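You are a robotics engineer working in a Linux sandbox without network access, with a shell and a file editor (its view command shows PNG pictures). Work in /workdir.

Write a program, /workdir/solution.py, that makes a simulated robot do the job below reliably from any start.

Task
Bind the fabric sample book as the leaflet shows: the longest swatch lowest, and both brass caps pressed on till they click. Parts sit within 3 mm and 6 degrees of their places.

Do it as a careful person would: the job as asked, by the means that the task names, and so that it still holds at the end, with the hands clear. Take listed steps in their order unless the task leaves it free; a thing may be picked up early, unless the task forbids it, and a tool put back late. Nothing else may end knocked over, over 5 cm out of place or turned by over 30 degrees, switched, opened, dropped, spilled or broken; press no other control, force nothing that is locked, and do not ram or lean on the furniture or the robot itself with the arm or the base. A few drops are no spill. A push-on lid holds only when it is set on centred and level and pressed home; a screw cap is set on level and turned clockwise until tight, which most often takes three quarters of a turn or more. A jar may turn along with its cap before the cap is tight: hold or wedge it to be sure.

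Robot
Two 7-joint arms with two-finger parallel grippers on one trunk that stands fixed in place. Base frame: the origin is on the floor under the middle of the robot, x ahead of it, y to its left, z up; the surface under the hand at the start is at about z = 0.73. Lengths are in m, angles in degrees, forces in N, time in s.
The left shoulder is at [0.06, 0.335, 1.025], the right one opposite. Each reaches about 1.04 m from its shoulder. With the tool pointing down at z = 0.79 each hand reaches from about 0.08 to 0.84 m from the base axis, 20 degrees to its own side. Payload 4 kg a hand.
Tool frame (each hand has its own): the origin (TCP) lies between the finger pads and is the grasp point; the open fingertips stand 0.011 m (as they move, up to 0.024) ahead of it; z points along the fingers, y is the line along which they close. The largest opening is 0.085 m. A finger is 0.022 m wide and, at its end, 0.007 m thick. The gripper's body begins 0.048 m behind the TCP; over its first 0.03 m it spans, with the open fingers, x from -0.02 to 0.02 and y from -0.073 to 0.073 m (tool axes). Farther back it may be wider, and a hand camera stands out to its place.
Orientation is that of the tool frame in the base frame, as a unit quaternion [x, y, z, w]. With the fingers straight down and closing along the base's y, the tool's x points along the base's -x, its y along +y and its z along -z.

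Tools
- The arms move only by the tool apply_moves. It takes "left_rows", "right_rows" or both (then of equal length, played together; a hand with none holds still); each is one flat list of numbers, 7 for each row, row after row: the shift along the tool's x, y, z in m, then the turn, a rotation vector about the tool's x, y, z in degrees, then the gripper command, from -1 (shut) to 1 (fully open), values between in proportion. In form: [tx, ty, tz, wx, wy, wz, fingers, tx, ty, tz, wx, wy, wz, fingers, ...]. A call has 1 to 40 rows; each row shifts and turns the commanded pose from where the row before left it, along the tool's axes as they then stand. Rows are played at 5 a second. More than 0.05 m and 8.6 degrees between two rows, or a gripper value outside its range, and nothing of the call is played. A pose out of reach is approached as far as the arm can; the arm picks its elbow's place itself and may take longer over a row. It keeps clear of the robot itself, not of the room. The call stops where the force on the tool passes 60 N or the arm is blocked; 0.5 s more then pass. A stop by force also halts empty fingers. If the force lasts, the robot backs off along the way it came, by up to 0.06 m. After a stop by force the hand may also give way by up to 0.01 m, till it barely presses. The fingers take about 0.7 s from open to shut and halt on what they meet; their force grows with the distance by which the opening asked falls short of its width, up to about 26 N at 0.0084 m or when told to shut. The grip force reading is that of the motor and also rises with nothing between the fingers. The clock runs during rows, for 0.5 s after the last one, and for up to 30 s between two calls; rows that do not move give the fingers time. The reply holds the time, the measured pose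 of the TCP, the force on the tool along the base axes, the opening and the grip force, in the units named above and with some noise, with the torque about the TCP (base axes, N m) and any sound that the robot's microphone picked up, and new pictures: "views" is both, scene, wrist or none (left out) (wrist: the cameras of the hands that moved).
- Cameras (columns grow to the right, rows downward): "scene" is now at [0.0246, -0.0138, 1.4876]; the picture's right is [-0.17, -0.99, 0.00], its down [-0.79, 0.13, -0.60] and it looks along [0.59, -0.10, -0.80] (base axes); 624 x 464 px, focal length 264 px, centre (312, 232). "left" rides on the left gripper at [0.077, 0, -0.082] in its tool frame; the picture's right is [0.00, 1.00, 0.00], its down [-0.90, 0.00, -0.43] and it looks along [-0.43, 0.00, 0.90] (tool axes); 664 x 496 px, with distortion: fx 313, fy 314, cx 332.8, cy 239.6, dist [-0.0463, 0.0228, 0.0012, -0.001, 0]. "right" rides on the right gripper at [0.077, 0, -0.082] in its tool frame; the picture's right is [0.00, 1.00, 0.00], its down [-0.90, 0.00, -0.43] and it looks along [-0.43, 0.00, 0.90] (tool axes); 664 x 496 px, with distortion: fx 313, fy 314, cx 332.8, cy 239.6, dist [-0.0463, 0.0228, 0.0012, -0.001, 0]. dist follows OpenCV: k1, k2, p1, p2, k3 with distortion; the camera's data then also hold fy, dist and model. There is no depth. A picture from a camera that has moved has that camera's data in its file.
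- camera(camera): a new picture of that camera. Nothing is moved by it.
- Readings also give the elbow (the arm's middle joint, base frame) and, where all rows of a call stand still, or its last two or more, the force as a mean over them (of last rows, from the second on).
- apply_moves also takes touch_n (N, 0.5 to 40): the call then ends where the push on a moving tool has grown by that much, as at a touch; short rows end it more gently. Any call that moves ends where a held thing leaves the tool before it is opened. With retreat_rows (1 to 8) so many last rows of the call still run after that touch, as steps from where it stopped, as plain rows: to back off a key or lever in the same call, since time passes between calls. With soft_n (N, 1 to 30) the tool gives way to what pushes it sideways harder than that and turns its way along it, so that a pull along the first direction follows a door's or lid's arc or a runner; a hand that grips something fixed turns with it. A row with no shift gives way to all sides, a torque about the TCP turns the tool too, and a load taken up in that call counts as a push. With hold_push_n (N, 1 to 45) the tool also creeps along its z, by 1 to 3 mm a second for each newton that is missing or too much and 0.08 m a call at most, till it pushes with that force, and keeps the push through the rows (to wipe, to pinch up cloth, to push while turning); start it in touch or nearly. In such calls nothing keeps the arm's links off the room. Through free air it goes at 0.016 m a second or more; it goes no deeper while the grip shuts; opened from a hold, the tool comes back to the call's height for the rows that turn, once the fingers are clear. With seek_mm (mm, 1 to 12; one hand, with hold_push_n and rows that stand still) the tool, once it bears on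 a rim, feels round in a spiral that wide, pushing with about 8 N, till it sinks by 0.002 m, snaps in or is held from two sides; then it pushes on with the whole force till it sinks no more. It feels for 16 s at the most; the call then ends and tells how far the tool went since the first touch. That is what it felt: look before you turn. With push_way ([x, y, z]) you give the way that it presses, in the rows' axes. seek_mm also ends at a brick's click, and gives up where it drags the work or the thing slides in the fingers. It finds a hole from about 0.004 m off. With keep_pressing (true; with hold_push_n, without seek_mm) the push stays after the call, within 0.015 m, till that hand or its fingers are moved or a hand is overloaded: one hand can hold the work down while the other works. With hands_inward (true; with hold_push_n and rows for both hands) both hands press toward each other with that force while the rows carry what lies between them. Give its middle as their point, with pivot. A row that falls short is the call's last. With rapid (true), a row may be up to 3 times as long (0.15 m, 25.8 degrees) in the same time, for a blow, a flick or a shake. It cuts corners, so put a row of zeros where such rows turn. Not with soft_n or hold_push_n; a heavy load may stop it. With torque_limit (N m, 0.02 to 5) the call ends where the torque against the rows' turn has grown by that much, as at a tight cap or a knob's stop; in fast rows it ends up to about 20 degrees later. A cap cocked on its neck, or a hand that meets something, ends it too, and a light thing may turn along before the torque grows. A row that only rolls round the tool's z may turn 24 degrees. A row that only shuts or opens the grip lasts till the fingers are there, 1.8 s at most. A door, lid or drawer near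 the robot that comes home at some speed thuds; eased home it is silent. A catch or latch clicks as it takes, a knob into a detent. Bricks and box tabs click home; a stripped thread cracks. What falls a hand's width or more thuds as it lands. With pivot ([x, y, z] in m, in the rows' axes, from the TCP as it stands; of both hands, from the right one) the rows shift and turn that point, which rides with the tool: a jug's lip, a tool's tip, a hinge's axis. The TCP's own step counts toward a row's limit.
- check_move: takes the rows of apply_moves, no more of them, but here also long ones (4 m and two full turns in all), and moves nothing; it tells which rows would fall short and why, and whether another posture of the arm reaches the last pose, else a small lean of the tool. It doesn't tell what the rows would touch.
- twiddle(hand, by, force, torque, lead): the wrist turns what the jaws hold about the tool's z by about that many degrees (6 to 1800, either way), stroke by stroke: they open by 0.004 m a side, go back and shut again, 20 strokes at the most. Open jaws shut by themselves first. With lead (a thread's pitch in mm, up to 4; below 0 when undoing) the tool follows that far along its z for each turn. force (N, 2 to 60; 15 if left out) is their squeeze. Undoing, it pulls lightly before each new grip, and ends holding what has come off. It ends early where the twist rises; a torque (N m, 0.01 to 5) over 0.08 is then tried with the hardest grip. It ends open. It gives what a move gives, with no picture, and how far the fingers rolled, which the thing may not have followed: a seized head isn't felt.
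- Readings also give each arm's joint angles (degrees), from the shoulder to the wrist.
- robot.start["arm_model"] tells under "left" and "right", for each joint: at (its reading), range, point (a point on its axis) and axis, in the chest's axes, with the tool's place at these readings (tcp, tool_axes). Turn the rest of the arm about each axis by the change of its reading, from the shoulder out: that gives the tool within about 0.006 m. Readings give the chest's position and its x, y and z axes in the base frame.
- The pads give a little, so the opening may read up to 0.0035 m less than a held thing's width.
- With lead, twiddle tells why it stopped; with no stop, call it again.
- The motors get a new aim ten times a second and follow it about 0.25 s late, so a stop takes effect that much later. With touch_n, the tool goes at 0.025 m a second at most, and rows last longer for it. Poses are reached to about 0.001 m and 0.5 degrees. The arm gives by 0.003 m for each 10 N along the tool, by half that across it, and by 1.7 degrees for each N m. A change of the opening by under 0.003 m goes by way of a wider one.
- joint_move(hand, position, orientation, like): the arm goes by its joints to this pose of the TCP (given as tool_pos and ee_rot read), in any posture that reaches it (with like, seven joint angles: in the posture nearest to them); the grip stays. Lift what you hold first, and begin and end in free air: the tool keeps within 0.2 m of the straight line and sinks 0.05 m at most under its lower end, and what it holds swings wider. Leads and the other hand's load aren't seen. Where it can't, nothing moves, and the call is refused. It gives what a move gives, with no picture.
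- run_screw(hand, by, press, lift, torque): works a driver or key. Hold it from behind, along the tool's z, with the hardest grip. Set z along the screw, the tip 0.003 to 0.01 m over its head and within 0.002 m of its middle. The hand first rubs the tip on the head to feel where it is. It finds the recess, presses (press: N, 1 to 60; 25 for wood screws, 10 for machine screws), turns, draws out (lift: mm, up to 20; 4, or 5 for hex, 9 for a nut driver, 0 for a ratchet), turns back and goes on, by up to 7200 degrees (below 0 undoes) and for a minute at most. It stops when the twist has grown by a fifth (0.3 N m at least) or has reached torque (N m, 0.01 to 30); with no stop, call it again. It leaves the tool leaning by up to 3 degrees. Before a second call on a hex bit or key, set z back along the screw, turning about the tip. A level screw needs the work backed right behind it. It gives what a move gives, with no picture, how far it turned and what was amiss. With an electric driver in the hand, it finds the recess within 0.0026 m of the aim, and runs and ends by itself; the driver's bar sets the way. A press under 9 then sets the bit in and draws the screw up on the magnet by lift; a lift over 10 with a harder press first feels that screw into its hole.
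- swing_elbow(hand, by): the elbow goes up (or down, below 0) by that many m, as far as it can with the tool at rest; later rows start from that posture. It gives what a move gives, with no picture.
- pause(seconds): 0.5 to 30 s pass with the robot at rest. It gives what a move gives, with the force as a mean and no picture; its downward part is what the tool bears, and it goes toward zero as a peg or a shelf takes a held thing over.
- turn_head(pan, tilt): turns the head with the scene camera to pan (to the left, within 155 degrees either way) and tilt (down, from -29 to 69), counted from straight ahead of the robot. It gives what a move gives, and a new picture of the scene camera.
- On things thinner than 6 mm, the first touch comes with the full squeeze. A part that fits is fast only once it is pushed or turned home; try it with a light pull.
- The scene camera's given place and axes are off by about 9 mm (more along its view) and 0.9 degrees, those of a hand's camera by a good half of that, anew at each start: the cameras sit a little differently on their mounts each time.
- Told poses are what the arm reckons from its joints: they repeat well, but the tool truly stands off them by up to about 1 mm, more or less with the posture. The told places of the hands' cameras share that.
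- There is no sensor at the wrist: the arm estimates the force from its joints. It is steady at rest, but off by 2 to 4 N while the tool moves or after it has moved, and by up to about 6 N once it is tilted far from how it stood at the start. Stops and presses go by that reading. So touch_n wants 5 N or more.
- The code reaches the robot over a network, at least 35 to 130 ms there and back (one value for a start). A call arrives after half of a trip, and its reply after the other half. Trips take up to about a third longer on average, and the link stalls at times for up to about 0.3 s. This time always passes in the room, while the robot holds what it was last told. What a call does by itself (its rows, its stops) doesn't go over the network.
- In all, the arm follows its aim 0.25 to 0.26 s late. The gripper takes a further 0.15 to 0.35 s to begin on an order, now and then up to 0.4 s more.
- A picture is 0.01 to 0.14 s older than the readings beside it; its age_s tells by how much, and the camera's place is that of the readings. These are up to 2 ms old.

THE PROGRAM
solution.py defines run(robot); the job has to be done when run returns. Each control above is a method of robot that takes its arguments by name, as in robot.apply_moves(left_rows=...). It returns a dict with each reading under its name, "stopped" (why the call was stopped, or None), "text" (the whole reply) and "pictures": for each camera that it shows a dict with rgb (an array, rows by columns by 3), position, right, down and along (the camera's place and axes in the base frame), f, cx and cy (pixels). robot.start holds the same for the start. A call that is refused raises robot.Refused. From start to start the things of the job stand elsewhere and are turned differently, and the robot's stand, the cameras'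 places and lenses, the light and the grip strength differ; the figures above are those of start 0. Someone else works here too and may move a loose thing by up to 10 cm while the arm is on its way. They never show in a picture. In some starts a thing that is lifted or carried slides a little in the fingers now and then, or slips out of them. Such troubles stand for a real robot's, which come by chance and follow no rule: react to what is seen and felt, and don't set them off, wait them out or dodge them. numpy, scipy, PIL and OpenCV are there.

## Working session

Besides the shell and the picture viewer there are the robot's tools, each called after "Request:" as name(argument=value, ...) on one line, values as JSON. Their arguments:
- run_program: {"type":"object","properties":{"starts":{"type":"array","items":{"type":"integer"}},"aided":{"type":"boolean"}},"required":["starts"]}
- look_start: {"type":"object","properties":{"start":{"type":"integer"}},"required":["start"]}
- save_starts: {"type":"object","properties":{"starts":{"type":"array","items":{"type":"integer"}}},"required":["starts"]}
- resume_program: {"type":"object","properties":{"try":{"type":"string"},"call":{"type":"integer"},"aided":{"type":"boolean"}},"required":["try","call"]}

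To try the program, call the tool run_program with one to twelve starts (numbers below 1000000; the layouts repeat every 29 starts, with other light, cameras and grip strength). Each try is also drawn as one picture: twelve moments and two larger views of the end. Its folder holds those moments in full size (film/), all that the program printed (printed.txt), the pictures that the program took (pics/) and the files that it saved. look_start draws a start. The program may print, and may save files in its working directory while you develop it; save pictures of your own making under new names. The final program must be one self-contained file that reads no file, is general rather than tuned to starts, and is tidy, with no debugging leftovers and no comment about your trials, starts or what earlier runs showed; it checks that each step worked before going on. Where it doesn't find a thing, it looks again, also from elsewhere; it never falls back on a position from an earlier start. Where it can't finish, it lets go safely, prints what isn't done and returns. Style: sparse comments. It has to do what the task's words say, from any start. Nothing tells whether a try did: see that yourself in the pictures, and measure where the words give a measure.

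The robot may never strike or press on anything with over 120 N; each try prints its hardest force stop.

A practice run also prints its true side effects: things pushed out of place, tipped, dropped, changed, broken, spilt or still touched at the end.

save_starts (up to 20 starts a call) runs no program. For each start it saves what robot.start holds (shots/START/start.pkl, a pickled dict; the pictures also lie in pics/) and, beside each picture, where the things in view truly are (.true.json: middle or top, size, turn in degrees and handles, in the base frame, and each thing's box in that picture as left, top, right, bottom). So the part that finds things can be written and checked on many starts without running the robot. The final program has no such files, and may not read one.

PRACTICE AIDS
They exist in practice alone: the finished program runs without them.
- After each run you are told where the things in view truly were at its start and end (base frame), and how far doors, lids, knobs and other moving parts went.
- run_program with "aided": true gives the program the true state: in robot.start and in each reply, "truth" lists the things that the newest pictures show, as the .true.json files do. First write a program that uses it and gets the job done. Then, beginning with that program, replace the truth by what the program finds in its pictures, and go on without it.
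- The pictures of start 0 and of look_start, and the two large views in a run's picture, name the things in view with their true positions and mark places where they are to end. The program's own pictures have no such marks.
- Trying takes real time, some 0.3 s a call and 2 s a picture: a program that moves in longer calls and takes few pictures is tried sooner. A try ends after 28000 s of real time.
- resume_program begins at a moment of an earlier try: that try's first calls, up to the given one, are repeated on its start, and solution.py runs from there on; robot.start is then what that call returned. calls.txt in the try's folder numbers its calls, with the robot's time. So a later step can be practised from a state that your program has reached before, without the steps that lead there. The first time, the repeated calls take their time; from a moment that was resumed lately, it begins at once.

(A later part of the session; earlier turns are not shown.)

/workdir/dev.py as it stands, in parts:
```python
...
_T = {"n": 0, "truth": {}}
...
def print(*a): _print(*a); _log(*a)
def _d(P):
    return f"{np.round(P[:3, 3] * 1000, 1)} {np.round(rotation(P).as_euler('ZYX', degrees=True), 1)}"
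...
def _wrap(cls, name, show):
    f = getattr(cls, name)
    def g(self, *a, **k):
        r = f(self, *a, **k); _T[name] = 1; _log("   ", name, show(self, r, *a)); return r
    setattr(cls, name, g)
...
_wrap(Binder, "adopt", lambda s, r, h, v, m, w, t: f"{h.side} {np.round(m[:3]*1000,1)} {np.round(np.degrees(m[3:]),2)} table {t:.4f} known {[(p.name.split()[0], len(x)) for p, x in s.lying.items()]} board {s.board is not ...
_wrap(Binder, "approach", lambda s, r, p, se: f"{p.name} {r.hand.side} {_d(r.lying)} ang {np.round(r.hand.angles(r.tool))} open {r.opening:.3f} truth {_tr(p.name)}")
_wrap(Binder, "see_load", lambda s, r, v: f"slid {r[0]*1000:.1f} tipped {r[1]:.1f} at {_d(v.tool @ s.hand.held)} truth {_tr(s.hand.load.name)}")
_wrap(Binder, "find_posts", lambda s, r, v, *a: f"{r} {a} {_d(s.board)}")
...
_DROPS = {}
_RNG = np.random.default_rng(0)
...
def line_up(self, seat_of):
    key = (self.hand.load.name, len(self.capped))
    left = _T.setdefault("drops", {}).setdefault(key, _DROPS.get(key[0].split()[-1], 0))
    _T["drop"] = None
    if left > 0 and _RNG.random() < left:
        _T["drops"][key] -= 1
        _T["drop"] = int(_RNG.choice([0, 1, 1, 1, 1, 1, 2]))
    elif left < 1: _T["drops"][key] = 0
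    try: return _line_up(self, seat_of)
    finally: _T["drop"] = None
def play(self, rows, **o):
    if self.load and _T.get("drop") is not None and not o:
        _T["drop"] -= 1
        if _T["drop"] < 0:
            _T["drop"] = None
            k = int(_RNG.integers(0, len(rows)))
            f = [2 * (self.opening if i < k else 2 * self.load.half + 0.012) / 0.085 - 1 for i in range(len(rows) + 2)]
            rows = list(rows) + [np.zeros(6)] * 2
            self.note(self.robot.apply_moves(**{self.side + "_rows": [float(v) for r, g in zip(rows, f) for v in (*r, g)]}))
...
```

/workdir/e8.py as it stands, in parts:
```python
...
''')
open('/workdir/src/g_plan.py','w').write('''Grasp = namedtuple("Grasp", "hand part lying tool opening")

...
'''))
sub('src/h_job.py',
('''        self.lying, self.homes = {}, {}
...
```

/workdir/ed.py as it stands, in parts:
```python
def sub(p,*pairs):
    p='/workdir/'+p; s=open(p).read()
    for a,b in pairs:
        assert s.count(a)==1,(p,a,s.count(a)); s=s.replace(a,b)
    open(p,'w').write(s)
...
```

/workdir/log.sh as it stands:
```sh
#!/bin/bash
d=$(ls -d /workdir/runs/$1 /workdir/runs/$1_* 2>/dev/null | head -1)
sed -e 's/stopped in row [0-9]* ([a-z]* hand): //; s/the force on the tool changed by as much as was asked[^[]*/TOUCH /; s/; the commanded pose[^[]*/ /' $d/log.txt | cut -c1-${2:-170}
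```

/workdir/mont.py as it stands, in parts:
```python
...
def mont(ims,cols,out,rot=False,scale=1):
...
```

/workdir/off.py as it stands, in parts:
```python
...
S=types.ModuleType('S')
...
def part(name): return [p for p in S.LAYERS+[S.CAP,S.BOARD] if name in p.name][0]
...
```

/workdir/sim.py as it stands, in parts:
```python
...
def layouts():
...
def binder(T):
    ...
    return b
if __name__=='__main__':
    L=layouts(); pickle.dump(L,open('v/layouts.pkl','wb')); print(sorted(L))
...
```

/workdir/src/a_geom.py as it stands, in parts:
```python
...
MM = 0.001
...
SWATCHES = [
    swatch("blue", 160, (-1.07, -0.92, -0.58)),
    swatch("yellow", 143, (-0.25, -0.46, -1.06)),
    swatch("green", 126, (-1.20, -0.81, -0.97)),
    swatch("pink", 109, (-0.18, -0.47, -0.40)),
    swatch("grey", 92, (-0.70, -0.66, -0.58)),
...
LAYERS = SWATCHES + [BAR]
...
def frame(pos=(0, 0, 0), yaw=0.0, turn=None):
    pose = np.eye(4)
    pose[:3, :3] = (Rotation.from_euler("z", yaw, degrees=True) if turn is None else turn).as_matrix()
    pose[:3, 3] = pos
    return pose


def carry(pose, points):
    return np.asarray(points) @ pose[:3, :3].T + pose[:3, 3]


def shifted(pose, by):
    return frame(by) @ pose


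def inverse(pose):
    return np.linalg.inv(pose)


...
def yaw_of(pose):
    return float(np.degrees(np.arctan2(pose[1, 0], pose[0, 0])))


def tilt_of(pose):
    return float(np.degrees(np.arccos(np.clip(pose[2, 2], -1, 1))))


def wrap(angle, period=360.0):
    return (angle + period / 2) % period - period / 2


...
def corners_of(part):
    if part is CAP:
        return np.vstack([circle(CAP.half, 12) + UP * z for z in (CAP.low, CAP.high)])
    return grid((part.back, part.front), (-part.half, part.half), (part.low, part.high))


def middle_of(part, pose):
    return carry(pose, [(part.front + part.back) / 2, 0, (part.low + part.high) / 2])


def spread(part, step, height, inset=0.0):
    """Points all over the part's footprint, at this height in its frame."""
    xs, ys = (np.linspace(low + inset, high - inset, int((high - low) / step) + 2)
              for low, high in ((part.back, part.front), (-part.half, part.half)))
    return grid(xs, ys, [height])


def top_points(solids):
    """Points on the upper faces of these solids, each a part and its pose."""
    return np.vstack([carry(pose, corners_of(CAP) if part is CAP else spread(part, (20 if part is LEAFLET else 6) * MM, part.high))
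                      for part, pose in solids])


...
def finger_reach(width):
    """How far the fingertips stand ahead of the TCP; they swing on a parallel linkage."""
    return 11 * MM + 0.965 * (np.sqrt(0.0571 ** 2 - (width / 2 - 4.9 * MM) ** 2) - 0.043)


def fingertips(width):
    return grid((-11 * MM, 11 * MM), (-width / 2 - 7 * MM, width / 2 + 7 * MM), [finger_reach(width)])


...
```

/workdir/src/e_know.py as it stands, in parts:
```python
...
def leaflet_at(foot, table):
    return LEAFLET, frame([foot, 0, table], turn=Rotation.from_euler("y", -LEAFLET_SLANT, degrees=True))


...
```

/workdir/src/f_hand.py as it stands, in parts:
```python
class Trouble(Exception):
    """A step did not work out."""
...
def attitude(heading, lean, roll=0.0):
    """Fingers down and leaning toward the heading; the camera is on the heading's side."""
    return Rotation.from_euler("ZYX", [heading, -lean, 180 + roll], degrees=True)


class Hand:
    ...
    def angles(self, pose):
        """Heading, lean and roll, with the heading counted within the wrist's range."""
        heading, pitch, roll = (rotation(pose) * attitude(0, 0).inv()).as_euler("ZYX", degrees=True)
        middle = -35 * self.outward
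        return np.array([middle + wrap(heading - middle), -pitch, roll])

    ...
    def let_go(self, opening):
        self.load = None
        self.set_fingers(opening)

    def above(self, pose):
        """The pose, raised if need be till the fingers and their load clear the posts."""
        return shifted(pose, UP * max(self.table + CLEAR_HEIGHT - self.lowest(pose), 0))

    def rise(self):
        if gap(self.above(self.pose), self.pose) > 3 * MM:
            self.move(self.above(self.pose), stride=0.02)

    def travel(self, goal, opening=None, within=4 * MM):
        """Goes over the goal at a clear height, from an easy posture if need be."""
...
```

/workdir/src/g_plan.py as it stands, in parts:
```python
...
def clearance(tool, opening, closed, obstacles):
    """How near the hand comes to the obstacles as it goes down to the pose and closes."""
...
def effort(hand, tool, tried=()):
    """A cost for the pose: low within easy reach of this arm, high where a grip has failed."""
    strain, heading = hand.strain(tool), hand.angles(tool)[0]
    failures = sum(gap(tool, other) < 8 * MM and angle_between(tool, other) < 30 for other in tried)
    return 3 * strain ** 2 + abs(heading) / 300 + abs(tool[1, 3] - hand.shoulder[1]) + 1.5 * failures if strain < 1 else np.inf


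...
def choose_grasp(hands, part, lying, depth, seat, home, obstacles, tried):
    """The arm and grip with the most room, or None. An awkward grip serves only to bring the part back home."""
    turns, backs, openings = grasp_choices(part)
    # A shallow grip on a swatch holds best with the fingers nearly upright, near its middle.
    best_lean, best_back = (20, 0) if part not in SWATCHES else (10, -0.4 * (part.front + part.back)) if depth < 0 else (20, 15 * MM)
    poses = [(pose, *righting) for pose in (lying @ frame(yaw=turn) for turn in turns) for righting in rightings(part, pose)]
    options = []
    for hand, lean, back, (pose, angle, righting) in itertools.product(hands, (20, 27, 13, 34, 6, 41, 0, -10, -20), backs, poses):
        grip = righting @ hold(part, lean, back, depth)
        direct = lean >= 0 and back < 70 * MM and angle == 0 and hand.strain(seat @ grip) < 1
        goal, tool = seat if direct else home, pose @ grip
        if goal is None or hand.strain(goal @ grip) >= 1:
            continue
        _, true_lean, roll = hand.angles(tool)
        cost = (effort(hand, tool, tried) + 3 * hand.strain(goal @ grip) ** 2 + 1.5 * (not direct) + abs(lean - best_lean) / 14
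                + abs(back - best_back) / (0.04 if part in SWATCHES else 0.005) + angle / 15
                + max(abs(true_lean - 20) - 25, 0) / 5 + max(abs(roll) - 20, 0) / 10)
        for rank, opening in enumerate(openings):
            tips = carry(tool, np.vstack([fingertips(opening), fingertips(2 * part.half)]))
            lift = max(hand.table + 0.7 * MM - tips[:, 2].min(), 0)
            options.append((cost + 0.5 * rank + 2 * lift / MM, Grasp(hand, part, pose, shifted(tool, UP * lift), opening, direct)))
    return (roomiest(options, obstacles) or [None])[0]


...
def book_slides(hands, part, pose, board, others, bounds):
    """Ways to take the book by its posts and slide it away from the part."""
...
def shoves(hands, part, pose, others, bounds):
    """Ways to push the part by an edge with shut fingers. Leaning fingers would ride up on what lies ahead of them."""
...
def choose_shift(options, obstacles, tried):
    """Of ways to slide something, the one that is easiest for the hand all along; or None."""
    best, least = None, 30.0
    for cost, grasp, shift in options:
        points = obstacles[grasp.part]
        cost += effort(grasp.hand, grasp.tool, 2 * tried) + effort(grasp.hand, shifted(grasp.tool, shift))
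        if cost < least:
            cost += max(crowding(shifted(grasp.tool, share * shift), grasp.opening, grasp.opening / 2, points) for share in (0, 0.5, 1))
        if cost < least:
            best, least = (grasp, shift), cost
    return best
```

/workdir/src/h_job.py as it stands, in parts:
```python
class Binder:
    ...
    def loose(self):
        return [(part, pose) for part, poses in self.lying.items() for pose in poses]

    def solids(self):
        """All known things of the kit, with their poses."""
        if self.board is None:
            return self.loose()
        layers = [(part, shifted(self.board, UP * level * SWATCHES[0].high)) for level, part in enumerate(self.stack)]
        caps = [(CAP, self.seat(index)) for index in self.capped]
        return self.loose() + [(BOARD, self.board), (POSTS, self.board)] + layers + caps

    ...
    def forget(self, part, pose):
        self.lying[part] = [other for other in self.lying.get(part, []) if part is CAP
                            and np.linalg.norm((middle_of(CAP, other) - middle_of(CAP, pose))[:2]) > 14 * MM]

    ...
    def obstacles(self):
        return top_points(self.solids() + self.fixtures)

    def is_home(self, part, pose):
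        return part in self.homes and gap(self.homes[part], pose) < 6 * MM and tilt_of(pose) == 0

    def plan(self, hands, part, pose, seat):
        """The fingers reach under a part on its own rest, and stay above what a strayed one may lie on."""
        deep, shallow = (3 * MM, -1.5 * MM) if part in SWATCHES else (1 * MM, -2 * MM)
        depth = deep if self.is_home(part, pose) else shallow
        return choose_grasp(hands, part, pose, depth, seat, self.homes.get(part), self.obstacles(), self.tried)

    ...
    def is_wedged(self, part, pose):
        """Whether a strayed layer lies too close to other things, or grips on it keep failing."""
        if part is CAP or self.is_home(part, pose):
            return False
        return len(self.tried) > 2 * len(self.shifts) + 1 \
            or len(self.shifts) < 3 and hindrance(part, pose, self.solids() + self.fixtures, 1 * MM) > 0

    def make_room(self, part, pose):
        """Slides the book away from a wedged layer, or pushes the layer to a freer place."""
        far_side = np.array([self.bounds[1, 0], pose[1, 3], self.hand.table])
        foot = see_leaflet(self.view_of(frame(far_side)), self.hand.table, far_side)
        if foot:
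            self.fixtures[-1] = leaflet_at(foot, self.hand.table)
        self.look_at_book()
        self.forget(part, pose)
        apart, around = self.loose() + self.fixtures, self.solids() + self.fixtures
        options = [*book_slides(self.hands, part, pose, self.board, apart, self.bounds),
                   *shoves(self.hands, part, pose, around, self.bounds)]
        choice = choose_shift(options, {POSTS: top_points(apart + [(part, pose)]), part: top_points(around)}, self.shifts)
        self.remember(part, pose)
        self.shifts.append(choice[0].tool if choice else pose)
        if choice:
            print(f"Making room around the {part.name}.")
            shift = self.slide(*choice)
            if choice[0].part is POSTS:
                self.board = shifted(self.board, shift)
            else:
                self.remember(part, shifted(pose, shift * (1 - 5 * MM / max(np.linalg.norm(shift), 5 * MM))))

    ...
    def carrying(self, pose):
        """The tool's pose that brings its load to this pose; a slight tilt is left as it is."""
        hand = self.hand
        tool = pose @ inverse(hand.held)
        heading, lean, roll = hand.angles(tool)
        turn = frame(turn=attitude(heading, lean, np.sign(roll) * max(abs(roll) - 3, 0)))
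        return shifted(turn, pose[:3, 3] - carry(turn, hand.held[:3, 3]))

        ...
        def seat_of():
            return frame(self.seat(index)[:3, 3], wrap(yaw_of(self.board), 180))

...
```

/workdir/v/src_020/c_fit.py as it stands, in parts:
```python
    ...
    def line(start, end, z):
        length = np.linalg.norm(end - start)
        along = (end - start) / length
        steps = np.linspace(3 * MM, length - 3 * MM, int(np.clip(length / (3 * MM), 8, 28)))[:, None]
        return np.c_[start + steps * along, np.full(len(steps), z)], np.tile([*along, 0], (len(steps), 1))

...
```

```bash
cd /workdir && cat > t26.py <<'E'
from sim import *
import time
L=pickle.load(open('v/layouts.pkl','rb'))
for s,T in sorted(L.items()):
    b=binder(T); out=[]; t0=time.time()
    for p in S.LAYERS+[S.CAP,S.CAP]:
        if not b.lying.get(p): continue
        pose=b.lying[p][0]; b.forget(p,pose)
        seat=b.seat() if p is not S.CAP else S.frame(b.seat(0)[:3,3],S.wrap(S.yaw_of(b.board),180))
        g=b.plan(b.hands,p,pose,seat)
        if g is None: out.append('NONE'); continue
        a=g.hand.angles(g.tool); back=-S.carry(S.inverse(g.lying)@g.tool,[0,0,S.finger_reach(2*p.half)])[0]*1000
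        room=S.clearance(g.tool,g.opening,2*p.half,b.obstacles())*1000
        out.append(f"{g.hand.side[0]}{a[1]:.0f}/{back:.0f}/{(g.opening-2*p.half)*1000:.0f}/{room:.0f}{'' if g.direct else '!'}")
        if p is not S.CAP: b.stack.append(p)
    print(s,' '.join(out),f"{time.time()-t0:.0f}s")
E
python t26.py
```

```text
1 r20/9/16/9 l20/9/16/13 r20/9/16/13 l20/9/16/9 l20/9/16/13 r20/9/16/13 r20/9/16/13 l20/-6/16/17 r20/-6/15/29 r20/-6/15/13 1s
2 r20/9/16/10 l20/9/16/12 r20/9/16/13 l20/9/16/9 l20/9/16/12 r20/9/16/13 r20/9/16/13 r20/-6/16/16 l20/-6/15/5 r20/-6/15/46 1s
3 r13/51/16/10 l13/41/16/13 r13/41/16/9 l13/31/16/11 l13/21/16/13 r13/31/16/13 l13/11/16/12 l20/-6/16/12 l20/-6/15/29 l20/-6/15/32 1s
4 r20/-11/16/8 l20/9/16/12 r20/9/16/12 l20/9/16/9 l20/9/16/12 r20/9/16/12 r20/9/16/13 l20/-6/16/12 r20/-6/15/39 r20/-6/15/106 1s
5 r20/9/16/9 l20/9/16/13 r20/9/16/13 l20/9/16/9 l20/9/16/12 r20/9/16/13 r20/9/16/12 l20/-6/16/16 r20/-6/15/22 r20/-6/15/19 1s
6 r20/19/16/5 l20/9/16/12 r20/9/16/13 l20/9/16/9 l20/9/16/12 r20/9/16/13 r20/9/16/13 l20/-6/16/8 r20/-6/15/27 l20/-6/15/19 1s
7 l13/51/16/11 l20/9/16/13 l13/41/16/10 l20/9/16/9 l20/9/16/13 l20/19/16/12 l13/11/16/12 l20/-6/16/7 l20/-6/15/16 l20/-6/15/9 1s
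8 r20/9/10/6 l13/41/16/13 r20/9/16/13 r13/31/16/10 r13/21/16/13 r20/9/16/13 r20/9/16/13 r20/-6/16/17 r20/-6/15/25 r20/-6/15/19 1s
9 r20/9/16/9 l27/9/16/13 r20/9/16/13 r20/9/16/9 r20/9/16/6 r20/9/16/13 r20/9/16/13 r20/-6/16/17 r20/-6/15/6 r20/-6/15/29 1s
10 l20/9/16/9 l20/9/16/12 l20/9/16/13 l20/9/16/9 l20/9/16/13 l20/9/16/13 l20/9/16/8 l20/-6/16/8 l20/-6/15/13 r20/-6/15/14 1s
11 r20/9/16/9 l20/9/16/12 r20/9/16/13 l20/9/16/7 l20/9/16/13 r20/9/16/13 r20/9/16/13 l20/-6/16/6 l20/-6/15/11 l20/-6/15/13 1s
12 r20/19/16/9 l13/41/16/13 l20/9/16/12 l13/31/16/10 l13/21/16/13 r27/9/16/12 l20/9/16/12 l20/-6/16/17 l20/-6/15/22 l20/-6/15/15 1s
13 l20/49/10/4 l20/9/16/13 r20/9/16/13 l20/9/16/9 l20/9/16/13 r20/9/16/13 l20/9/16/13 l20/-6/16/17 l20/-6/15/25 l20/-6/15/18 1s
14 r20/9/16/9 l27/9/16/13 r20/9/16/13 r20/9/16/9 r20/9/16/13 r20/9/16/13 r20/9/16/13 r27/-6/16/17 r27/-6/15/10 r27/-6/15/39 1s
15 r27/19/16/9 l20/9/16/12 l20/9/16/13 l20/9/16/6 l20/9/16/13 r27/19/16/13 l20/9/16/13 l20/-6/16/8 l20/-6/15/26 l20/-6/15/27 1s
16 r20/9/16/9 l20/9/16/13 r20/9/16/13 l20/9/16/9 l20/9/16/5 r20/9/16/13 l20/9/16/13 l20/-6/16/14 r20/-6/15/988 l20/-6/15/6 1s
17 r20/39/16/7 l20/9/16/13 r20/9/16/12 l20/9/16/7 l20/9/16/12 r20/9/16/12 r20/9/16/13 l20/-6/16/16 l20/-6/15/5 l20/-6/15/14 1s
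18 l13/61/16/9 l20/9/16/13 l13/41/16/10 l20/9/16/9 l20/9/16/13 l20/19/16/13 l13/11/16/13 l20/-6/16/14 l20/-6/15/19 l20/-6/15/43 1s
19 l27/9/16/8 l20/9/16/13 l20/9/16/13 l20/9/16/9 l20/9/16/13 r34/9/16/13 l20/9/16/13 l27/-6/16/17 l27/-6/15/34 l27/-6/15/22 1s
20 r20/9/16/6 l20/9/16/13 r20/9/16/12 l20/9/16/9 l20/9/16/13 r20/9/16/12 r20/9/16/13 l20/-6/16/9 r20/-6/15/13 l20/-6/15/6 1s
21 r20/-1/16/5 l13/41/16/13 r20/9/16/13 l13/31/16/10 l13/21/16/13 r20/9/16/13 r20/9/16/12 l20/-6/16/11 r20/-6/15/44 r20/-6/15/13 1s
22 r20/9/16/6 l20/9/16/12 r20/9/16/13 l20/9/16/9 l20/9/16/13 r20/9/16/13 r20/9/16/12 l20/-6/16/11 l20/-6/15/10 r20/-6/15/988 1s
23 r27/9/16/8 l20/9/16/13 r27/9/16/13 l20/9/16/8 l20/9/16/13 r27/9/16/13 l20/9/16/12 l20/-6/16/8 l20/-6/15/17 l20/-6/15/12 1s
24 r20/9/16/9 l20/9/16/13 r20/9/16/13 l20/9/16/9 l20/9/16/13 r20/9/16/13 r20/9/16/13 l20/-6/16/16 r20/-6/15/28 r20/-6/15/20 1s
25 r20/9/16/9 l20/9/16/12 r20/9/16/13 l20/9/16/9 l20/9/16/13 r20/9/16/13 r20/9/16/12 l20/-6/16/17 l20/-6/15/20 l20/-6/15/7 1s
26 r13/51/16/10 l27/9/16/13 r13/41/16/9 r20/9/16/8 r20/9/16/13 r13/11/16/13 r13/11/16/12 r20/-6/16/8 r20/-6/15/6 r20/-6/15/27 1s
27 r20/9/16/9 l20/9/16/13 r20/9/16/13 l20/9/16/9 l20/9/16/13 r20/9/16/13 r20/9/16/12 l20/-6/16/9 l20/-6/15/9 l20/-6/15/8 1s
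28 r20/9/16/9 l20/9/16/13 r20/9/16/12 l20/9/16/9 l20/9/16/13 r20/9/16/13 r20/9/16/13 l20/-6/16/6 r20/-6/15/28 l20/-6/15/7 1s
```

```bash
cd /workdir && python - <<'E'
from ed import *
sub('src/h_job.py',('and tilt_of(pose) == 0','and tilt_of(pose) < 0.1'))
sub('src/g_plan.py',('''                + abs(back - best_back) / (0.04 if part in SWATCHES else 0.005) + angle / 15
''','''                + (abs(back - best_back) / 0.04 + (back < 10 * MM) if part in SWATCHES else abs(back) / 0.005) + angle / 15
'''))
E
python t26.py | cut -c1-130 | awk '{print $1,$2,$3,$4,$5,$6,$7,$8}' | sed 's/[lr]2[07]\/9\/16\/[0-9]*/./g' | tr '\n' ';'
cat > t27.py <<'E'
# synthetic wedges: a swatch settled in 2D cross-section beside the board
from sim import *
import time
L=pickle.load(open('v/layouts.pkl','rb'))
def settle(b,p,xy,yaw):
    sol=b.solids()+b.fixtures[:-1]
    pts=S.spread(p,0.003,0.0); best=None
    com=np.array([(p.front+p.back)/2,0,0.002])
    def top(P):
        z=np.full(len(P),0.73)
        for q,Q in sol:
            x,y,_=S.carry(S.inverse(Q),P).T
            z=np.where((q.back<x)&(x<q.front)&(abs(y)<q.half),np.maximum(z,Q[2,3]+q.high),z)
        return z
    for roll in np.arange(-40,40.1,1.0):
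        for pitch in (0,-3,3,-6,6):
            P=S.frame([*xy,0],turn=Rotation.from_euler('ZYX',[yaw,pitch,roll],degrees=True))@S.frame(-com)
            W=S.carry(P,pts); dz=(top(W)-W[:,2]).max()
            if best is None or dz<best[0]-1e-5 or (abs(dz-best[0])<1e-5 and abs(roll)+abs(pitch)<best[2]): best=(dz,S.shifted(P,S.UP*dz),abs(roll)+abs(pitch))
    return best[1]
def draw(b,p,pose,extra=()):
    im=np.full((420,620,3),255,np.uint8)
    def px(P): return np.round(np.c_[310-P[:,1]*1000,420-(P[:,0]-0.45)*1000]).astype(np.int32)
    for q,Q in b.fixtures[:-1]+b.solids():
        cv2.polylines(im,[cv2.convexHull(px(S.carry(Q,S.corners_of(q))))],True,(160,160,160) if q in(S.REST,S.RIBS) else (0,0,0))
    f=b.fixtures[-1][1][0,3]; cv2.line(im,(0,int(420-(f-.45)*1000)),(620,int(420-(f-.45)*1000)),(0,160,0))
    cv2.polylines(im,[cv2.convexHull(px(S.carry(pose,S.corners_of(p))))],True,(0,0,255),2)
    for pts,c in extra: cv2.polylines(im,[cv2.convexHull(px(pts))],True,c,1)
    return im
if __name__=='__main__':
  rng=np.random.default_rng(int(sys.argv[1])); N=int(sys.argv[2]); ims=[]; stat={}
  for it in range(N):
    s=rng.choice(sorted(L)); b=binder(L[s]); k=rng.integers(0,8); p=S.LAYERS[k]
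    for q in S.LAYERS[:k]: b.lying[q]=[]; b.stack.append(q)
    home=b.lying[p][0]; b.lying[p]=[]
    u=rng.uniform(0.05,0.95); seat=b.seat()@S.frame([-0.03,0,0])
    c=(1-u)*S.middle_of(p,home)+u*S.middle_of(p,seat)+rng.normal(0,0.005,3)
    yaw=S.yaw_of(home)+u*S.wrap(S.yaw_of(seat)-S.yaw_of(home))+rng.normal(0,4)
    pose=settle(b,p,c[:2],yaw); log=[]; t0=time.time(); first=None
    for r in range(4):
        g=b.plan(b.hands,p,pose,b.seat()); w=b.is_wedged(p,pose)
        if g and not w:
            log.append(f"grip{'' if g.direct else '(home)'} {np.round(g.hand.angles(g.tool))} room {S.clearance(g.tool,g.opening,2*p.half,b.obstacles())*1000:.1f}"); break
        apart, around = b.loose() + b.fixtures, b.solids() + b.fixtures
        options = [*S.book_slides(b.hands, p, pose, b.board, apart, b.bounds),*S.shoves(b.hands, p, pose, around, b.bounds)]
        ch = S.choose_shift(options, {S.POSTS: S.top_points(apart + [(p, pose)]), p: S.top_points(around)}, b.shifts)
        b.shifts.append(ch[0].tool if ch else pose)
        if r==0: first=draw(b,p,pose,[(S.carry(ch[0].tool,S.fingertips(ch[0].opening)),(255,0,0)),(S.carry(S.shifted(ch[0].lying,ch[1]),S.corners_of(S.BOARD if ch[0].part is S.POSTS else p)),(255,0,255))] if ch else [])
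        if not ch: log.append(f'none(g={g is not None})'); continue
        log.append(f"{'book' if ch[0].part is S.POSTS else 'shove'}{np.round(ch[1][:2]*1000)}")
        if ch[0].part is S.POSTS: b.board=S.shifted(b.board,ch[1])
        else: pose=S.shifted(pose,ch[1]*(1-0.005/np.linalg.norm(ch[1])))
        pose=settle(b,p,S.middle_of(p,pose)[:2],S.yaw_of(pose))
    key=(len(log)-1,log[-1][:4]); stat[key]=stat.get(key,0)+1
    if len(log)>1 or 'home' in log[0]: print(it,s,p.name,f'tilt {S.tilt_of(pose):.0f}',*log,f'{time.time()-t0:.0f}s',flush=True)
    if first is not None: cv2.putText(first,f"{it}",(4,16),0,0.6,(0,0,0),2); ims.append(first)
  print(stat); mont(ims[:12],3,'v/a.png',scale=0.75)
E
timeout 550 python t27.py 0 60
```

```text
1 . . . . . . .;2 . . . . . . .;3 . . . . . . .;4 r20/-11/16/8 . . . . . .;5 . . . . . . .;6 r20/19/16/5 . . . . . .;7 l20/19/16/10 . . . . . .;8 r20/9/10/6 . . . . . .;9 . . . . . . .;10 . . . . . . .;11 . . . . . . .;12 r20/19/16/9 . . . . . .;13 l20/49/10/4 . . . . . .;14 . . . . . . .;15 r27/19/16/9 . . . . r27/19/16/13 .;16 . . . . . . .;17 r20/39/16/7 . . . . . .;18 l20/19/16/8 . . . . . .;19 . . . . . r34/9/16/13 .;20 . . . . . . .;21 r20/9/6/5 . . . . . .;22 . . . . . . .;23 . . . . . . .;24 . . . . . . .;25 . . . . . . .;26 . . . . . . .;27 . . . . . . .;28 . . . . . . .;1 15 grey swatch tilt 40 grip(home) [  4.  12. -20.] room -1.7 1s
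13 24 teal swatch tilt 18 shove[-114.   16.] grip(home) [-9.  6.  8.] room 5.0 1s
27 20 teal swatch tilt 4 book[ 0. 15.] book[-11.  11.] book[15.  0.] book[-15.   0.] 2s
30 16 yellow swatch tilt 34 book[  0. -15.] grip(home) [-5. 10. 14.] room 4.8 2s
31 17 grey swatch tilt 28 grip(home) [-14.  16.   8.] room -2.5 1s
33 28 green swatch tilt 22 shove[-64.  11.] grip(home) [-16.   6.  22.] room 3.3 2s
34 25 clamp bar tilt 24 grip(home) [-6. 20.  4.] room 4.7 0s
36 26 clamp bar tilt 18 book[  1. -15.] grip(home) [-3. 27.  9.] room 0.1 1s
37 28 pink swatch tilt 24 grip(home) [ 3.  6. 14.] room 4.3 0s
38 21 grey swatch tilt 40 grip(home) [  8.  12. -20.] room 2.0 0s
42 1 clamp bar tilt 24 grip(home) [-4. 19. 15.] room 5.1 0s
46 12 grey swatch tilt 37 grip(home) [ 13.  19. -18.] room 1.8 0s
47 26 green swatch tilt 3 shove[120.   0.] grip [ 2. 27. -3.] room 6.3 1s
50 18 grey swatch tilt 40 grip(home) [ 10.  11. -31.] room 2.3 0s
51 21 teal swatch tilt 4 shove[-110.    3.] grip [-2. -0. -4.] room 4.3 1s
54 18 clamp bar tilt 18 grip(home) [ 1. 20. -2.] room -1.0 0s
55 6 teal swatch tilt 3 shove[-130.   -3.] grip [ 2. 13. -3.] room 5.2 1s
56 12 red swatch tilt 15 shove[70.  2.] book[-1. 15.] book[-1. 15.] grip [  1.   6. -15.] room -0.7 2s
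59 24 teal swatch tilt 40 grip(home) [-9. 14. 31.] room 4.8 0s
{(0, 'grip'): 51, (1, 'grip'): 7, (3, 'book'): 1, (3, 'grip'): 1}
```

View /workdir/v/a.png

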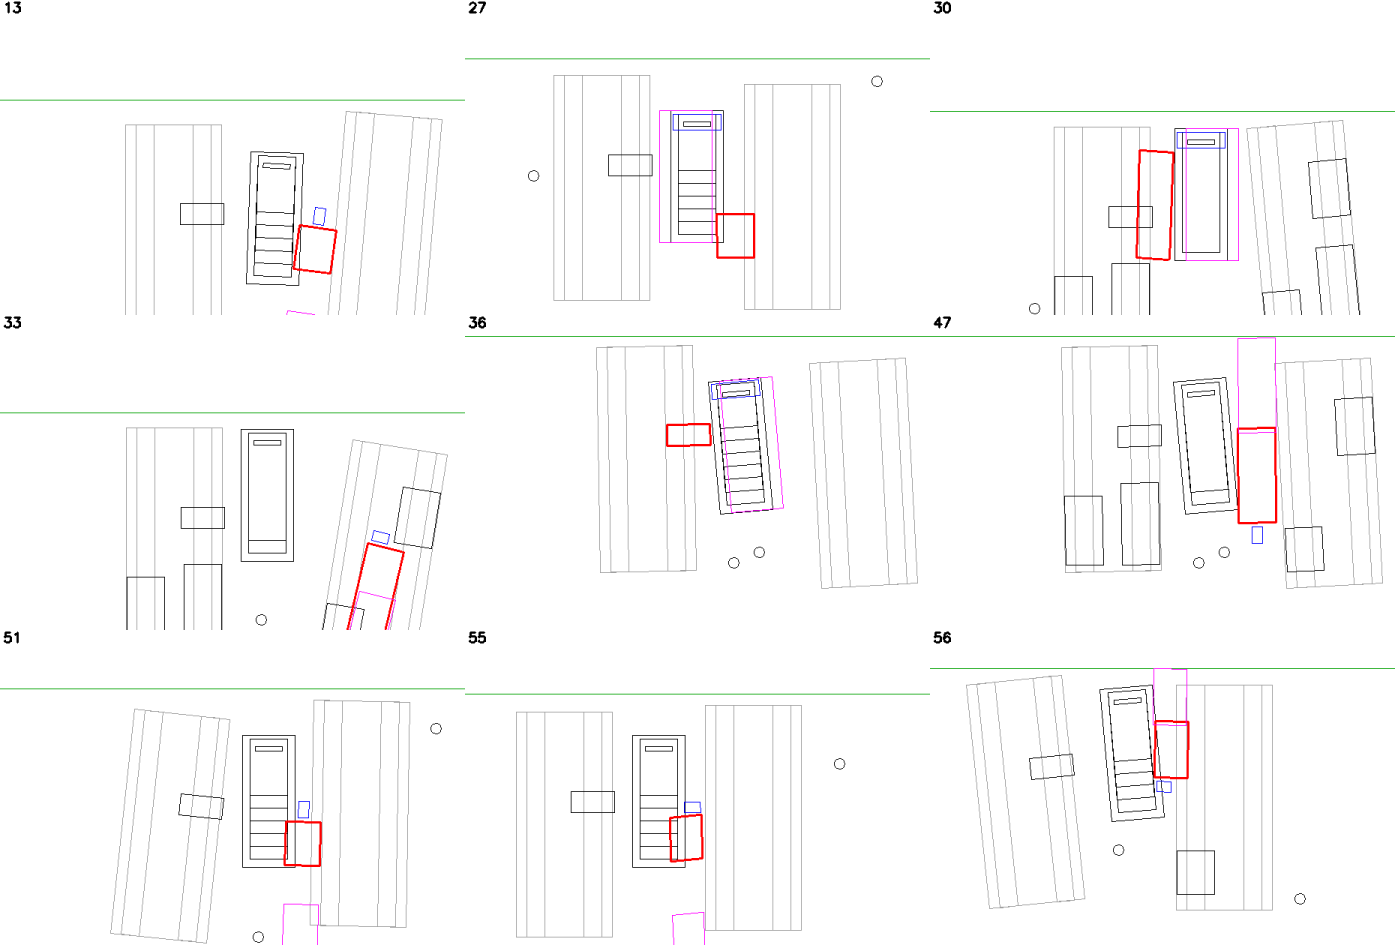

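```bash
cd /workdir && python - <<'E'
from ed import *
sub('src/g_plan.py',
('''        cost += effort(grasp.hand, grasp.tool, 2 * tried) + effort(grasp.hand, shifted(grasp.tool, shift))
''','''        before = [other.tool for other in tried if other and other.part is grasp.part]
        cost += effort(grasp.hand, grasp.tool, before) + effort(grasp.hand, shifted(grasp.tool, shift)) + 2 * len(before)
'''))
sub('src/h_job.py',
('self.shifts.append(choice[0].tool if choice else pose)','self.shifts.append(choice and choice[0])'),
('leaflet_at(foot, self.hand.table)','leaflet_at(foot - 6 * MM, self.hand.table)'))
sub('t27.py',('ch[0].tool if ch else pose','ch and ch[0]'))
sub('dev.py',
('''        _T["drop"] = int(_RNG.choice([0, 1, 1, 1, 1, 1, 2]))
''','''        _T["drop"] = int(_RNG.choice([0, 1, 1, 1, 1, 1, 2]))
        if "zone" in _DROPS:
            _T["drop"] = None
            h = self.hand; h.rise(); part = h.load
            a, b = h.pose, h.above(self.carrying(seat_of() @ frame([-0.03, 0, 0])))
            want = _RNG.uniform(*_DROPS["zone"]) * MM
            for u in np.linspace(0, 1, 60):
                P = frame((1 - u) * a[:3, 3] + u * b[:3, 3], turn=attitude(*((1 - u) * h.angles(a) + u * h.angles(b))))
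                if abs(middle_of(part, inverse(self.board) @ P @ h.held)[1]) < want: break
            h.travel(P); h.let_go(2 * part.half + 0.012); h.play([np.zeros(6)] * 3)
            raise Trouble(f"PRACTICE drop of the {part.name} {want * 1000:.0f} mm aside")
'''),
('''_wrap(Binder, "see_load"''','''_wrap(Binder, "confirm", lambda s, r, v, p, q: f"{p.name} {r is not None and _d(r)}")
_wrap(Binder, "slide", lambda s, r, g, sh: f"{g.part.name} {g.hand.side} ang {np.round(g.hand.angles(g.tool))} wanted {np.round(sh[:2] * 1000)} went {np.round(r[:2] * 1000)}")
_wrap(Binder, "see_load"'''),
('''open {r.opening:.3f} truth''','''open {r.opening:.3f} back {-carry(inverse(r.lying) @ r.tool, [0, 0, 0.022])[0] * 1000:.0f} room {clearance(r.tool, r.opening, 2 * p.half, s.obstacles()) * 1000:.1f} {'' if r.direct else 'HOME '}truth'''),
)
sub('short.sh',('|While','|While|slide '))
E
./build.sh "{'swatch': 1, 'bar': 1, 'zone': (25, 100)}" 1
```

```text
1894 solution.py
```

Request:
run_program(starts=[25,31,4], aided=true)

```text
start 25: the program ran to its end; ended at 647 s after 624 calls; force stops 0; side effects: none; picture: runs/021_start25/film.png
truly, at the start (base frame, m): sample book back board middle [0.564, 0.038, 0.76], turned -95.0 degrees; blue twill swatch middle [0.717, -0.065, 0.744], turned -92.0 degrees; yellow tweed swatch middle [0.745, 0.21, 0.744], turned -92.0 degrees; green velvet swatch middle [0.573, -0.136, 0.744], turned -92.0 degrees; pink linen swatch middle [0.585, 0.141, 0.744], turned -92.0 degrees; grey wool swatch middle [0.58, 0.217, 0.744], turned -92.0 degrees; red canvas swatch middle [0.713, -0.141, 0.744], turned -92.0 degrees; teal corduroy swatch middle [0.555, -0.06, 0.744], turned -92.0 degrees; sample book clamp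 bar middle [0.702, 0.136, 0.746], turned -92.0 degrees; brass post cap middle [0.486, 0.177, 0.736], turned 64.0 degrees; brass post cap middle [0.637, 0.271, 0.736], turned 48.0 degrees; ribbed card rest middle [0.674, 0.175, 0.736], turned -92.0 degrees; ribbed card rest middle [0.654, -0.101, 0.736], turned -92.0 degrees
truly, at the end (base frame, m): sample book back board middle [0.584, 0.055, 0.76], turned -89.0 degrees; blue twill swatch middle [0.587, 0.054, 0.744], turned -87.0 degrees; yellow tweed swatch middle [0.595, 0.054, 0.749], turned -87.0 degrees; green velvet swatch middle [0.604, 0.054, 0.753], turned -87.0 degrees; pink linen swatch middle [0.612, 0.055, 0.758], turned -88.0 degrees; grey wool swatch middle [0.621, 0.055, 0.762], turned -88.0 degrees; red canvas swatch middle [0.629, 0.056, 0.767], turned -88.0 degrees; teal corduroy swatch middle [0.638, 0.056, 0.771], turned -88.0 degrees; sample book clamp bar middle [0.654, 0.056, 0.777], turned 91.0 degrees; brass post cap middle [0.653, 0.071, 0.789], turned 66.0 degrees; brass post cap middle [0.654, 0.041, 0.789], turned 71.0 degrees; ribbed card rest middle [0.674, 0.175, 0.736], turned -92.0 degrees; black screw foot middle [0.715, -0.385, 0.841], turned -90.0 degrees; ribbed card rest middle [0.655, -0.1, 0.736], turned -92.0 degrees; grey leg baluster middle [0.715, -0.385, 0.796], turned -90.0 degrees; dark leg collar middle [0.715, -0.385, 0.778], turned -90.0 degrees
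Trying again to put the blue swatch on the posts: PRACTICE drop of the blue swatch 47 mm aside.
Making room around the blue swatch.
Making room around the blue swatch.
Making room around the blue swatch.
Trying again to put the yellow swatch on the posts: PRACTICE drop of the yellow swatch 80 mm aside.
Trying again to put the green swatch on the posts: the green swatch slipped out of the fingers.
Trying again to put the pink swatch on the posts: PRACTICE drop of the pink swatch 85 mm aside.
Trying again to put the grey swatch on the posts: PRACTICE drop of the grey swatch 74 mm aside.
Trying again to put the grey swatch on the posts: the fingers met something beside the grey swatch.
Trying again to put the grey swatch on the posts: the fingers met something beside the grey swatch.
Making room around the grey swatch.
Trying again to put the red swatch on the posts: PRACTICE drop of the red swatch 86 mm aside.
Trying again to put the red swatch on the posts: it has to be laid on its rest and taken anew.
Trying again to put the teal swatch on the posts: PRACTICE drop of the teal swatch 60 mm aside.
Making room around the teal swatch.
Trying again to put the clamp bar on the posts: PRACTICE drop of the clamp bar 64 mm aside.
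The book is bound.
calls 624 pictures 99 cpu 44 clock 647.0

start 31: the program ran to its end; ended at 762 s after 767 calls; force stops 0; side effects: none; picture: runs/021_start31/film.png
truly, at the start (base frame, m): sample book back board middle [0.67, -0.061, 0.76], turned -90.0 degrees; blue twill swatch middle [0.664, -0.173, 0.744], turned -79.0 degrees; yellow tweed swatch middle [0.653, 0.114, 0.744], turned -90.0 degrees; green velvet swatch middle [0.538, -0.274, 0.744], turned -79.0 degrees; pink linen swatch middle [0.497, 0.037, 0.744], turned -90.0 degrees; grey wool swatch middle [0.488, 0.113, 0.744], turned -90.0 degrees; red canvas swatch middle [0.675, -0.248, 0.744], turned -79.0 degrees; teal corduroy swatch middle [0.504, -0.203, 0.744], turned -79.0 degrees; sample book clamp bar middle [0.614, 0.038, 0.746], turned -90.0 degrees; brass post cap middle [0.596, 0.167, 0.736], turned 0.0 degrees; brass post cap middle [0.497, -0.058, 0.736], turned 171.0 degrees; ribbed card rest middle [0.61, -0.222, 0.736], turned -79.0 degrees; black screw foot middle [0.665, -0.485, 0.841], turned -90.0 degrees; brass leg ferrule middle [0.665, -0.485, 0.826], turned -90.0 degrees; white leg bead middle [0.665, -0.485, 0.815], turned -90.0 degrees; grey leg baluster middle [0.665, -0.485, 0.796], turned -90.0 degrees
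truly, at the end (base frame, m): sample book back board middle [0.668, -0.097, 0.76], turned -88.0 degrees; blue twill swatch middle [0.671, -0.099, 0.744], turned -87.0 degrees; yellow tweed swatch middle [0.679, -0.097, 0.749], turned -88.0 degrees; green velvet swatch middle [0.688, -0.097, 0.753], turned -88.0 degrees; pink linen swatch middle [0.696, -0.096, 0.758], turned -88.0 degrees; grey wool swatch middle [0.705, -0.096, 0.762], turned -88.0 degrees; red canvas swatch middle [0.713, -0.096, 0.767], turned -88.0 degrees; teal corduroy swatch middle [0.722, -0.096, 0.771], turned -88.0 degrees; sample book clamp bar middle [0.738, -0.095, 0.777], turned -88.0 degrees; brass post cap middle [0.738, -0.11, 0.789], turned -36.0 degrees; brass post cap middle [0.737, -0.08, 0.789], turned 179.0 degrees; ribbed card rest middle [0.61, -0.222, 0.736], turned -80.0 degrees; sample book leaflet middle [0.892, -0.048, 0.863], turned -90.0 degrees; ribbed card rest middle [0.584, 0.075, 0.736], turned -90.0 degrees; new beech bobbin middle [0.725, -0.355, 0.742], turned -90.0 degrees; black screw foot middle [0.665, -0.485, 0.841], turned -90.0 degrees
Trying again to put the blue swatch on the posts: PRACTICE drop of the blue swatch 76 mm aside.
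Making room around the blue swatch.
Trying again to put the yellow swatch on the posts: PRACTICE drop of the yellow swatch 56 mm aside.
Making room around the yellow swatch.
Making room around the yellow swatch.
Trying again to put the yellow swatch on the posts: the yellow swatch slipped out of the fingers.
Trying again to put the yellow swatch on the posts: the yellow swatch slipped out of the fingers.
Trying again to put the yellow swatch on the posts: the yellow swatch slipped out of the fingers.
Trying again to put the green swatch on the posts: PRACTICE drop of the green swatch 92 mm aside.
Trying again to put the pink swatch on the posts: PRACTICE drop of the pink swatch 93 mm aside.
Trying again to put the grey swatch on the posts: PRACTICE drop of the grey swatch 54 mm aside.
Making room around the grey swatch.
Making room around the grey swatch.
Trying again to put the red swatch on the posts: PRACTICE drop of the red swatch 82 mm aside.
Trying again to put the teal swatch on the posts: PRACTICE drop of the teal swatch 85 mm aside.
Trying again to put the clamp bar on the posts: it has to be laid on its rest and taken anew.
Trying again to put the clamp bar on the posts: PRACTICE drop of the clamp bar 73 mm aside.
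Making room around the clamp bar.
Making room around the clamp bar.
The book is bound.
calls 767 pictures 135 cpu 68 clock 762.5

start 4: the program ran to its end; ended at 392 s after 348 calls; force stops 0; side effects: none; picture: runs/021_start4/film.png
truly, at the start (base frame, m): sample book back board middle [0.642, 0.002, 0.76], turned -90.0 degrees; blue twill swatch middle [0.683, -0.075, 0.744], turned -90.0 degrees; yellow tweed swatch middle [0.654, 0.173, 0.744], turned -86.0 degrees; green velvet swatch middle [0.54, -0.15, 0.744], turned -90.0 degrees; pink linen swatch middle [0.503, 0.085, 0.744], turned -86.0 degrees; grey wool swatch middle [0.489, 0.16, 0.744], turned -86.0 degrees; red canvas swatch middle [0.68, -0.151, 0.744], turned -90.0 degrees; teal corduroy swatch middle [0.521, -0.074, 0.744], turned -90.0 degrees; sample book clamp bar middle [0.62, 0.094, 0.746], turned -86.0 degrees; brass post cap middle [0.59, -0.253, 0.736], turned 13.0 degrees; brass post cap middle [0.654, -0.254, 0.736], turned -112.0 degrees; ribbed card rest middle [0.587, 0.13, 0.736], turned -86.0 degrees; ribbed card rest middle [0.621, -0.113, 0.736], turned -90.0 degrees; black screw foot middle [0.665, -0.435, 0.841], turned -90.0 degrees; brass leg ferrule middle [0.665, -0.435, 0.826], turned -90.0 degrees; white leg bead middle [0.665, -0.435, 0.815], turned -90.0 degrees
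truly, at the end (base frame, m): sample book back board middle [0.572, 0.016, 0.76], turned -88.0 degrees; blue twill swatch middle [0.575, 0.015, 0.744], turned -87.0 degrees; yellow tweed swatch middle [0.583, 0.016, 0.749], turned -88.0 degrees; green velvet swatch middle [0.592, 0.016, 0.753], turned -88.0 degrees; pink linen swatch middle [0.5, 0.084, 0.744], turned -83.0 degrees; grey wool swatch middle [0.489, 0.16, 0.744], turned -86.0 degrees; red canvas swatch middle [0.68, -0.151, 0.744], turned -90.0 degrees; teal corduroy swatch middle [0.522, -0.078, 0.744], turned -88.0 degrees; sample book clamp bar middle [0.62, 0.094, 0.746], turned -86.0 degrees; brass post cap middle [0.59, -0.253, 0.736], turned 13.0 degrees; brass post cap middle [0.654, -0.254, 0.736], turned -112.0 degrees; black screw foot middle [0.665, -0.435, 0.841], turned -90.0 degrees; ribbed card rest middle [0.587, 0.13, 0.736], turned -86.0 degrees; grey leg baluster middle [0.665, -0.435, 0.796], turned -90.0 degrees; ribbed card rest middle [0.621, -0.113, 0.736], turned -90.0 degrees; dark leg collar middle [0.665, -0.435, 0.778], turned -90.0 degrees
Trying again to put the blue swatch on the posts: PRACTICE drop of the blue swatch 59 mm aside.
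Trying again to put the yellow swatch on the posts: PRACTICE drop of the yellow swatch 36 mm aside.
Trying again to put the green swatch on the posts: the green swatch slipped out of the fingers.
Trying again to put the pink swatch on the posts: PRACTICE drop of the pink swatch 65 mm aside.
Trying again to put the pink swatch on the posts: it has to be laid on its rest and taken anew.
Trying again to put the pink swatch on the posts: it has to be laid on its rest and taken anew.
Trying again to put the pink swatch on the posts: it has to be laid on its rest and taken anew.
Trying again to put the pink swatch on the posts: it has to be laid on its rest and taken anew.
Trying again to put the pink swatch on the posts: it has to be laid on its rest and taken anew.
Trying again to put the pink swatch on the posts: it has to be laid on its rest and taken anew.
Trying again to put the pink swatch on the posts: it has to be laid on its rest and taken anew.
Trying again to put the pink swatch on the posts: it has to be laid on its rest and taken anew.
Trying again to put the pink swatch on the posts: it has to be laid on its rest and taken anew.
Not finished: could not put the pink swatch on the posts.
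calls 348 pictures 46 cpu 33 clock 392.4
```

```bash
cd /workdir && ./log.sh 021_start4 200 | grep -n "" | sed -n '/PRACTICE drop of the pink/,+34p'; echo; ./log.sh 021_start25 190 | sed -n '/PRACTICE drop of the blue/,/PRACTICE drop of the yellow/p' | grep -v "^ v\|find_posts"
```

```text
121:Trying again to put the pink swatch on the posts: PRACTICE drop of the pink swatch 65 mm aside.
122:  MOVED pink linen swatch [0.503 0.085 0.744] -> [0.514 0.076 0.744] 4.0 0
123: v36 [202] left view_of t=230.2 j=[54, 47, 29, 87, -14, 32, -28]
124:    find_posts True () [641.2  18.  741. ] [1.9 0.  0. ]
125:    misfit None
126: v37 [205] left search t=232.1 j=[61, 38, 33, 94, -10, 32, -29]
127: v38 [208] left approach t=234.9 j=[55, 36, 26, 109, -15, 28, -26]
128:    confirm pink swatch [553.6  78.8 741. ] [3.7 0.  0. ]
129:    approach pink swatch left [553.6  78.8 741. ] [3.7 0.  0. ] ang [ 4. 13.  0.] open 0.066 back 81 room 6.0 HOME truth [([0.514, 0.076, 0.744], 4.0, 0)]
130:    feel short 0.5 off [ 0.2 -0.7]
131:    feel short 0.2 off [ 0.2 -0.3]
132:    shut to 0.0460: 0.05
133:Trying again to put the pink swatch on the posts: it has to be laid on its rest and taken anew.
134:    feel short -0.4 off [-0.3  0.2]
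135: v39 [223] left approach t=251.0 j=[65, 35, 33, 116, -15, 18, -31]
136:    confirm pink swatch [539.3  86.9 741. ] [5.8 0.  0. ]
137:    approach pink swatch left [539.3  86.9 741. ] [5.8 0.  0. ] ang [ 6. 20. -0.] open 0.066 back 69 room 5.0 HOME truth [([0.499, 0.083, 0.744], 6.0, 0)]
138:    feel short 0.5 off [-0.4  0.2]
139:    feel short -0.7 off [0.1 0.4]
140:    shut to 0.0460: 0.05
141:Trying again to put the pink swatch on the posts: it has to be laid on its rest and taken anew.
142:    feel short -0.3 off [0.7 0.1]
143: v40 [238] left approach t=268.7 j=[65, 35, 33, 117, -15, 18, -31]
144:    confirm pink swatch [540.4  87.3 741. ] [5.4 0.  0. ]
145:    approach pink swatch left [540.4  87.3 741. ] [5.4 0.  0. ] ang [ 5. 20. -0.] open 0.066 back 79 room 8.5 HOME truth [([0.5, 0.084, 0.744], 5.0, 0)]
146:    feel short -0.6 off [-0.6 -0.6]
147:    feel short 0.5 off [0.1 0.5]
148:    shut to 0.0460: 0.05
149:Trying again to put the pink swatch on the posts: it has to be laid on its rest and taken anew.
150:    feel short -0.2 off [0.4 0.5]
151: v41 [253] left approach t=285.5 j=[66, 35, 33, 116, -14, 18, -32]
152:    confirm pink swatch [540.2  87.2 741. ] [5.8 0.  0. ]
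153:    approach pink swatch left [540.2  87.2 741. ] [5.8 0.  0. ] ang [ 6. 20. -0.] open 0.066 back 79 room 9.2 HOME truth [([0.5, 0.083, 0.744], 6.0, 0)]
154:    feel short 0.0 off [-0.5 -0.4]
155:    feel short -0.3 off [-0.8  0.7]

Trying again to put the blue swatch on the posts: PRACTICE drop of the blue swatch 47 mm aside.
  MOVED blue twill swatch [ 0.717 -0.065  0.744] -> [ 0.631 -0.011  0.741] -2.0 22
    misfit None
    confirm blue swatch [697.9 -13.8 738.6] [-2.2  1.2 19.4]
Making room around the blue swatch.
    feel short 0.5 off [-0.2 -0.7]
    slide blue swatch right ang [-2. -0.  0.] wanted [130.  -5.] went [130.  -5.]
  MOVED sample book back board [0.564 0.038 0.76 ] -> [0.57  0.033 0.76 ] 1.0 0
  MOVED blue twill swatch [ 0.631 -0.011  0.741] -> [ 0.739 -0.013  0.732] -2.0 0
    confirm blue swatch False
    confirm blue swatch [807.4 -15.8 730. ] [-2.1  0.   0. ]
Making room around the blue swatch.
    feel short -0.5 off [0.1 0.1]
    shut to 0.0000: 0.0361
    slide posts left ang [ 0. 10. -0.] wanted [-0. 15.] went [ 0. 15.]
  MOVED sample book back board [0.57  0.033 0.76 ] -> [0.57  0.048 0.76 ] 1.0 0
    confirm blue swatch [807.  -15.7 730. ] [-2.2  0.   0. ]
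Making room around the blue swatch.
    feel short 1.2 off [0.4 0.2]
    slide blue swatch right ang [-2. -0.  0.] wanted [20. -1.] went [19. -1.]
  MOVED blue twill swatch [ 0.739 -0.013  0.732] -> [ 0.756 -0.015  0.732] -2.0 0
    confirm blue swatch [823.3 -17.3 730. ] [-1.9  0.   0. ]
    approach blue swatch right [823.3 -17.3 730. ] [-1.9  0.   0. ] ang [-2. 34.  0.] open 0.066 back -11 room 5.5 truth [([0.756, -0.015, 0.732], -2.0, 0)]
    feel short -0.0 off [0.  0.1]
    feel short -0.3 off [ 0.2 -0.5]
    shut to 0.0460: 0.0499
    see_load slid 0.8 tipped 2.0 at [611.2  46.7 800. ] [ 1.6 -1.6  1.1] truth [([0.543, 0.044, 0.802], 2.0, 0)]
    feel short 3.7 off [0.1 0.6]
    see_load slid 0.7 tipped 0.8 at [640.8  49.4 786.7] [2.6 0.2 1.4] truth [([0.573, 0.046, 0.791], 3.0, 1)]
    feel short -0.4 off [ 0.1 -1.1]
  MOVED blue twill swatch [0.573 0.046 0.791] -> [0.573 0.045 0.744] 3.0 0
    misfit 1.5
    confirm yellow swatch [803.2 207.9 741.7] [-2.3  0.   0. ]
    approach yellow swatch left [803.2 207.9 741.7] [-2.3  0.   0. ] ang [-2. 20.  0.] open 0.066 back 9 room 10.3 truth [([0.745, 0.21, 0.744], -2.0, 0)]
    feel short -0.8 off [-0.  -0.1]
    feel short 0.3 off [ 0.1 -0.3]
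    shut to 0.0460: 0.0499
  [185] left stop= ['heard: thud'] at [0.6896, 0.1263, 0.8238] F=[-0.8, -0.7, 0.6] w=0.0625
Trying again to put the yellow swatch on the posts: PRACTICE drop of the yellow swatch 80 mm aside.
```

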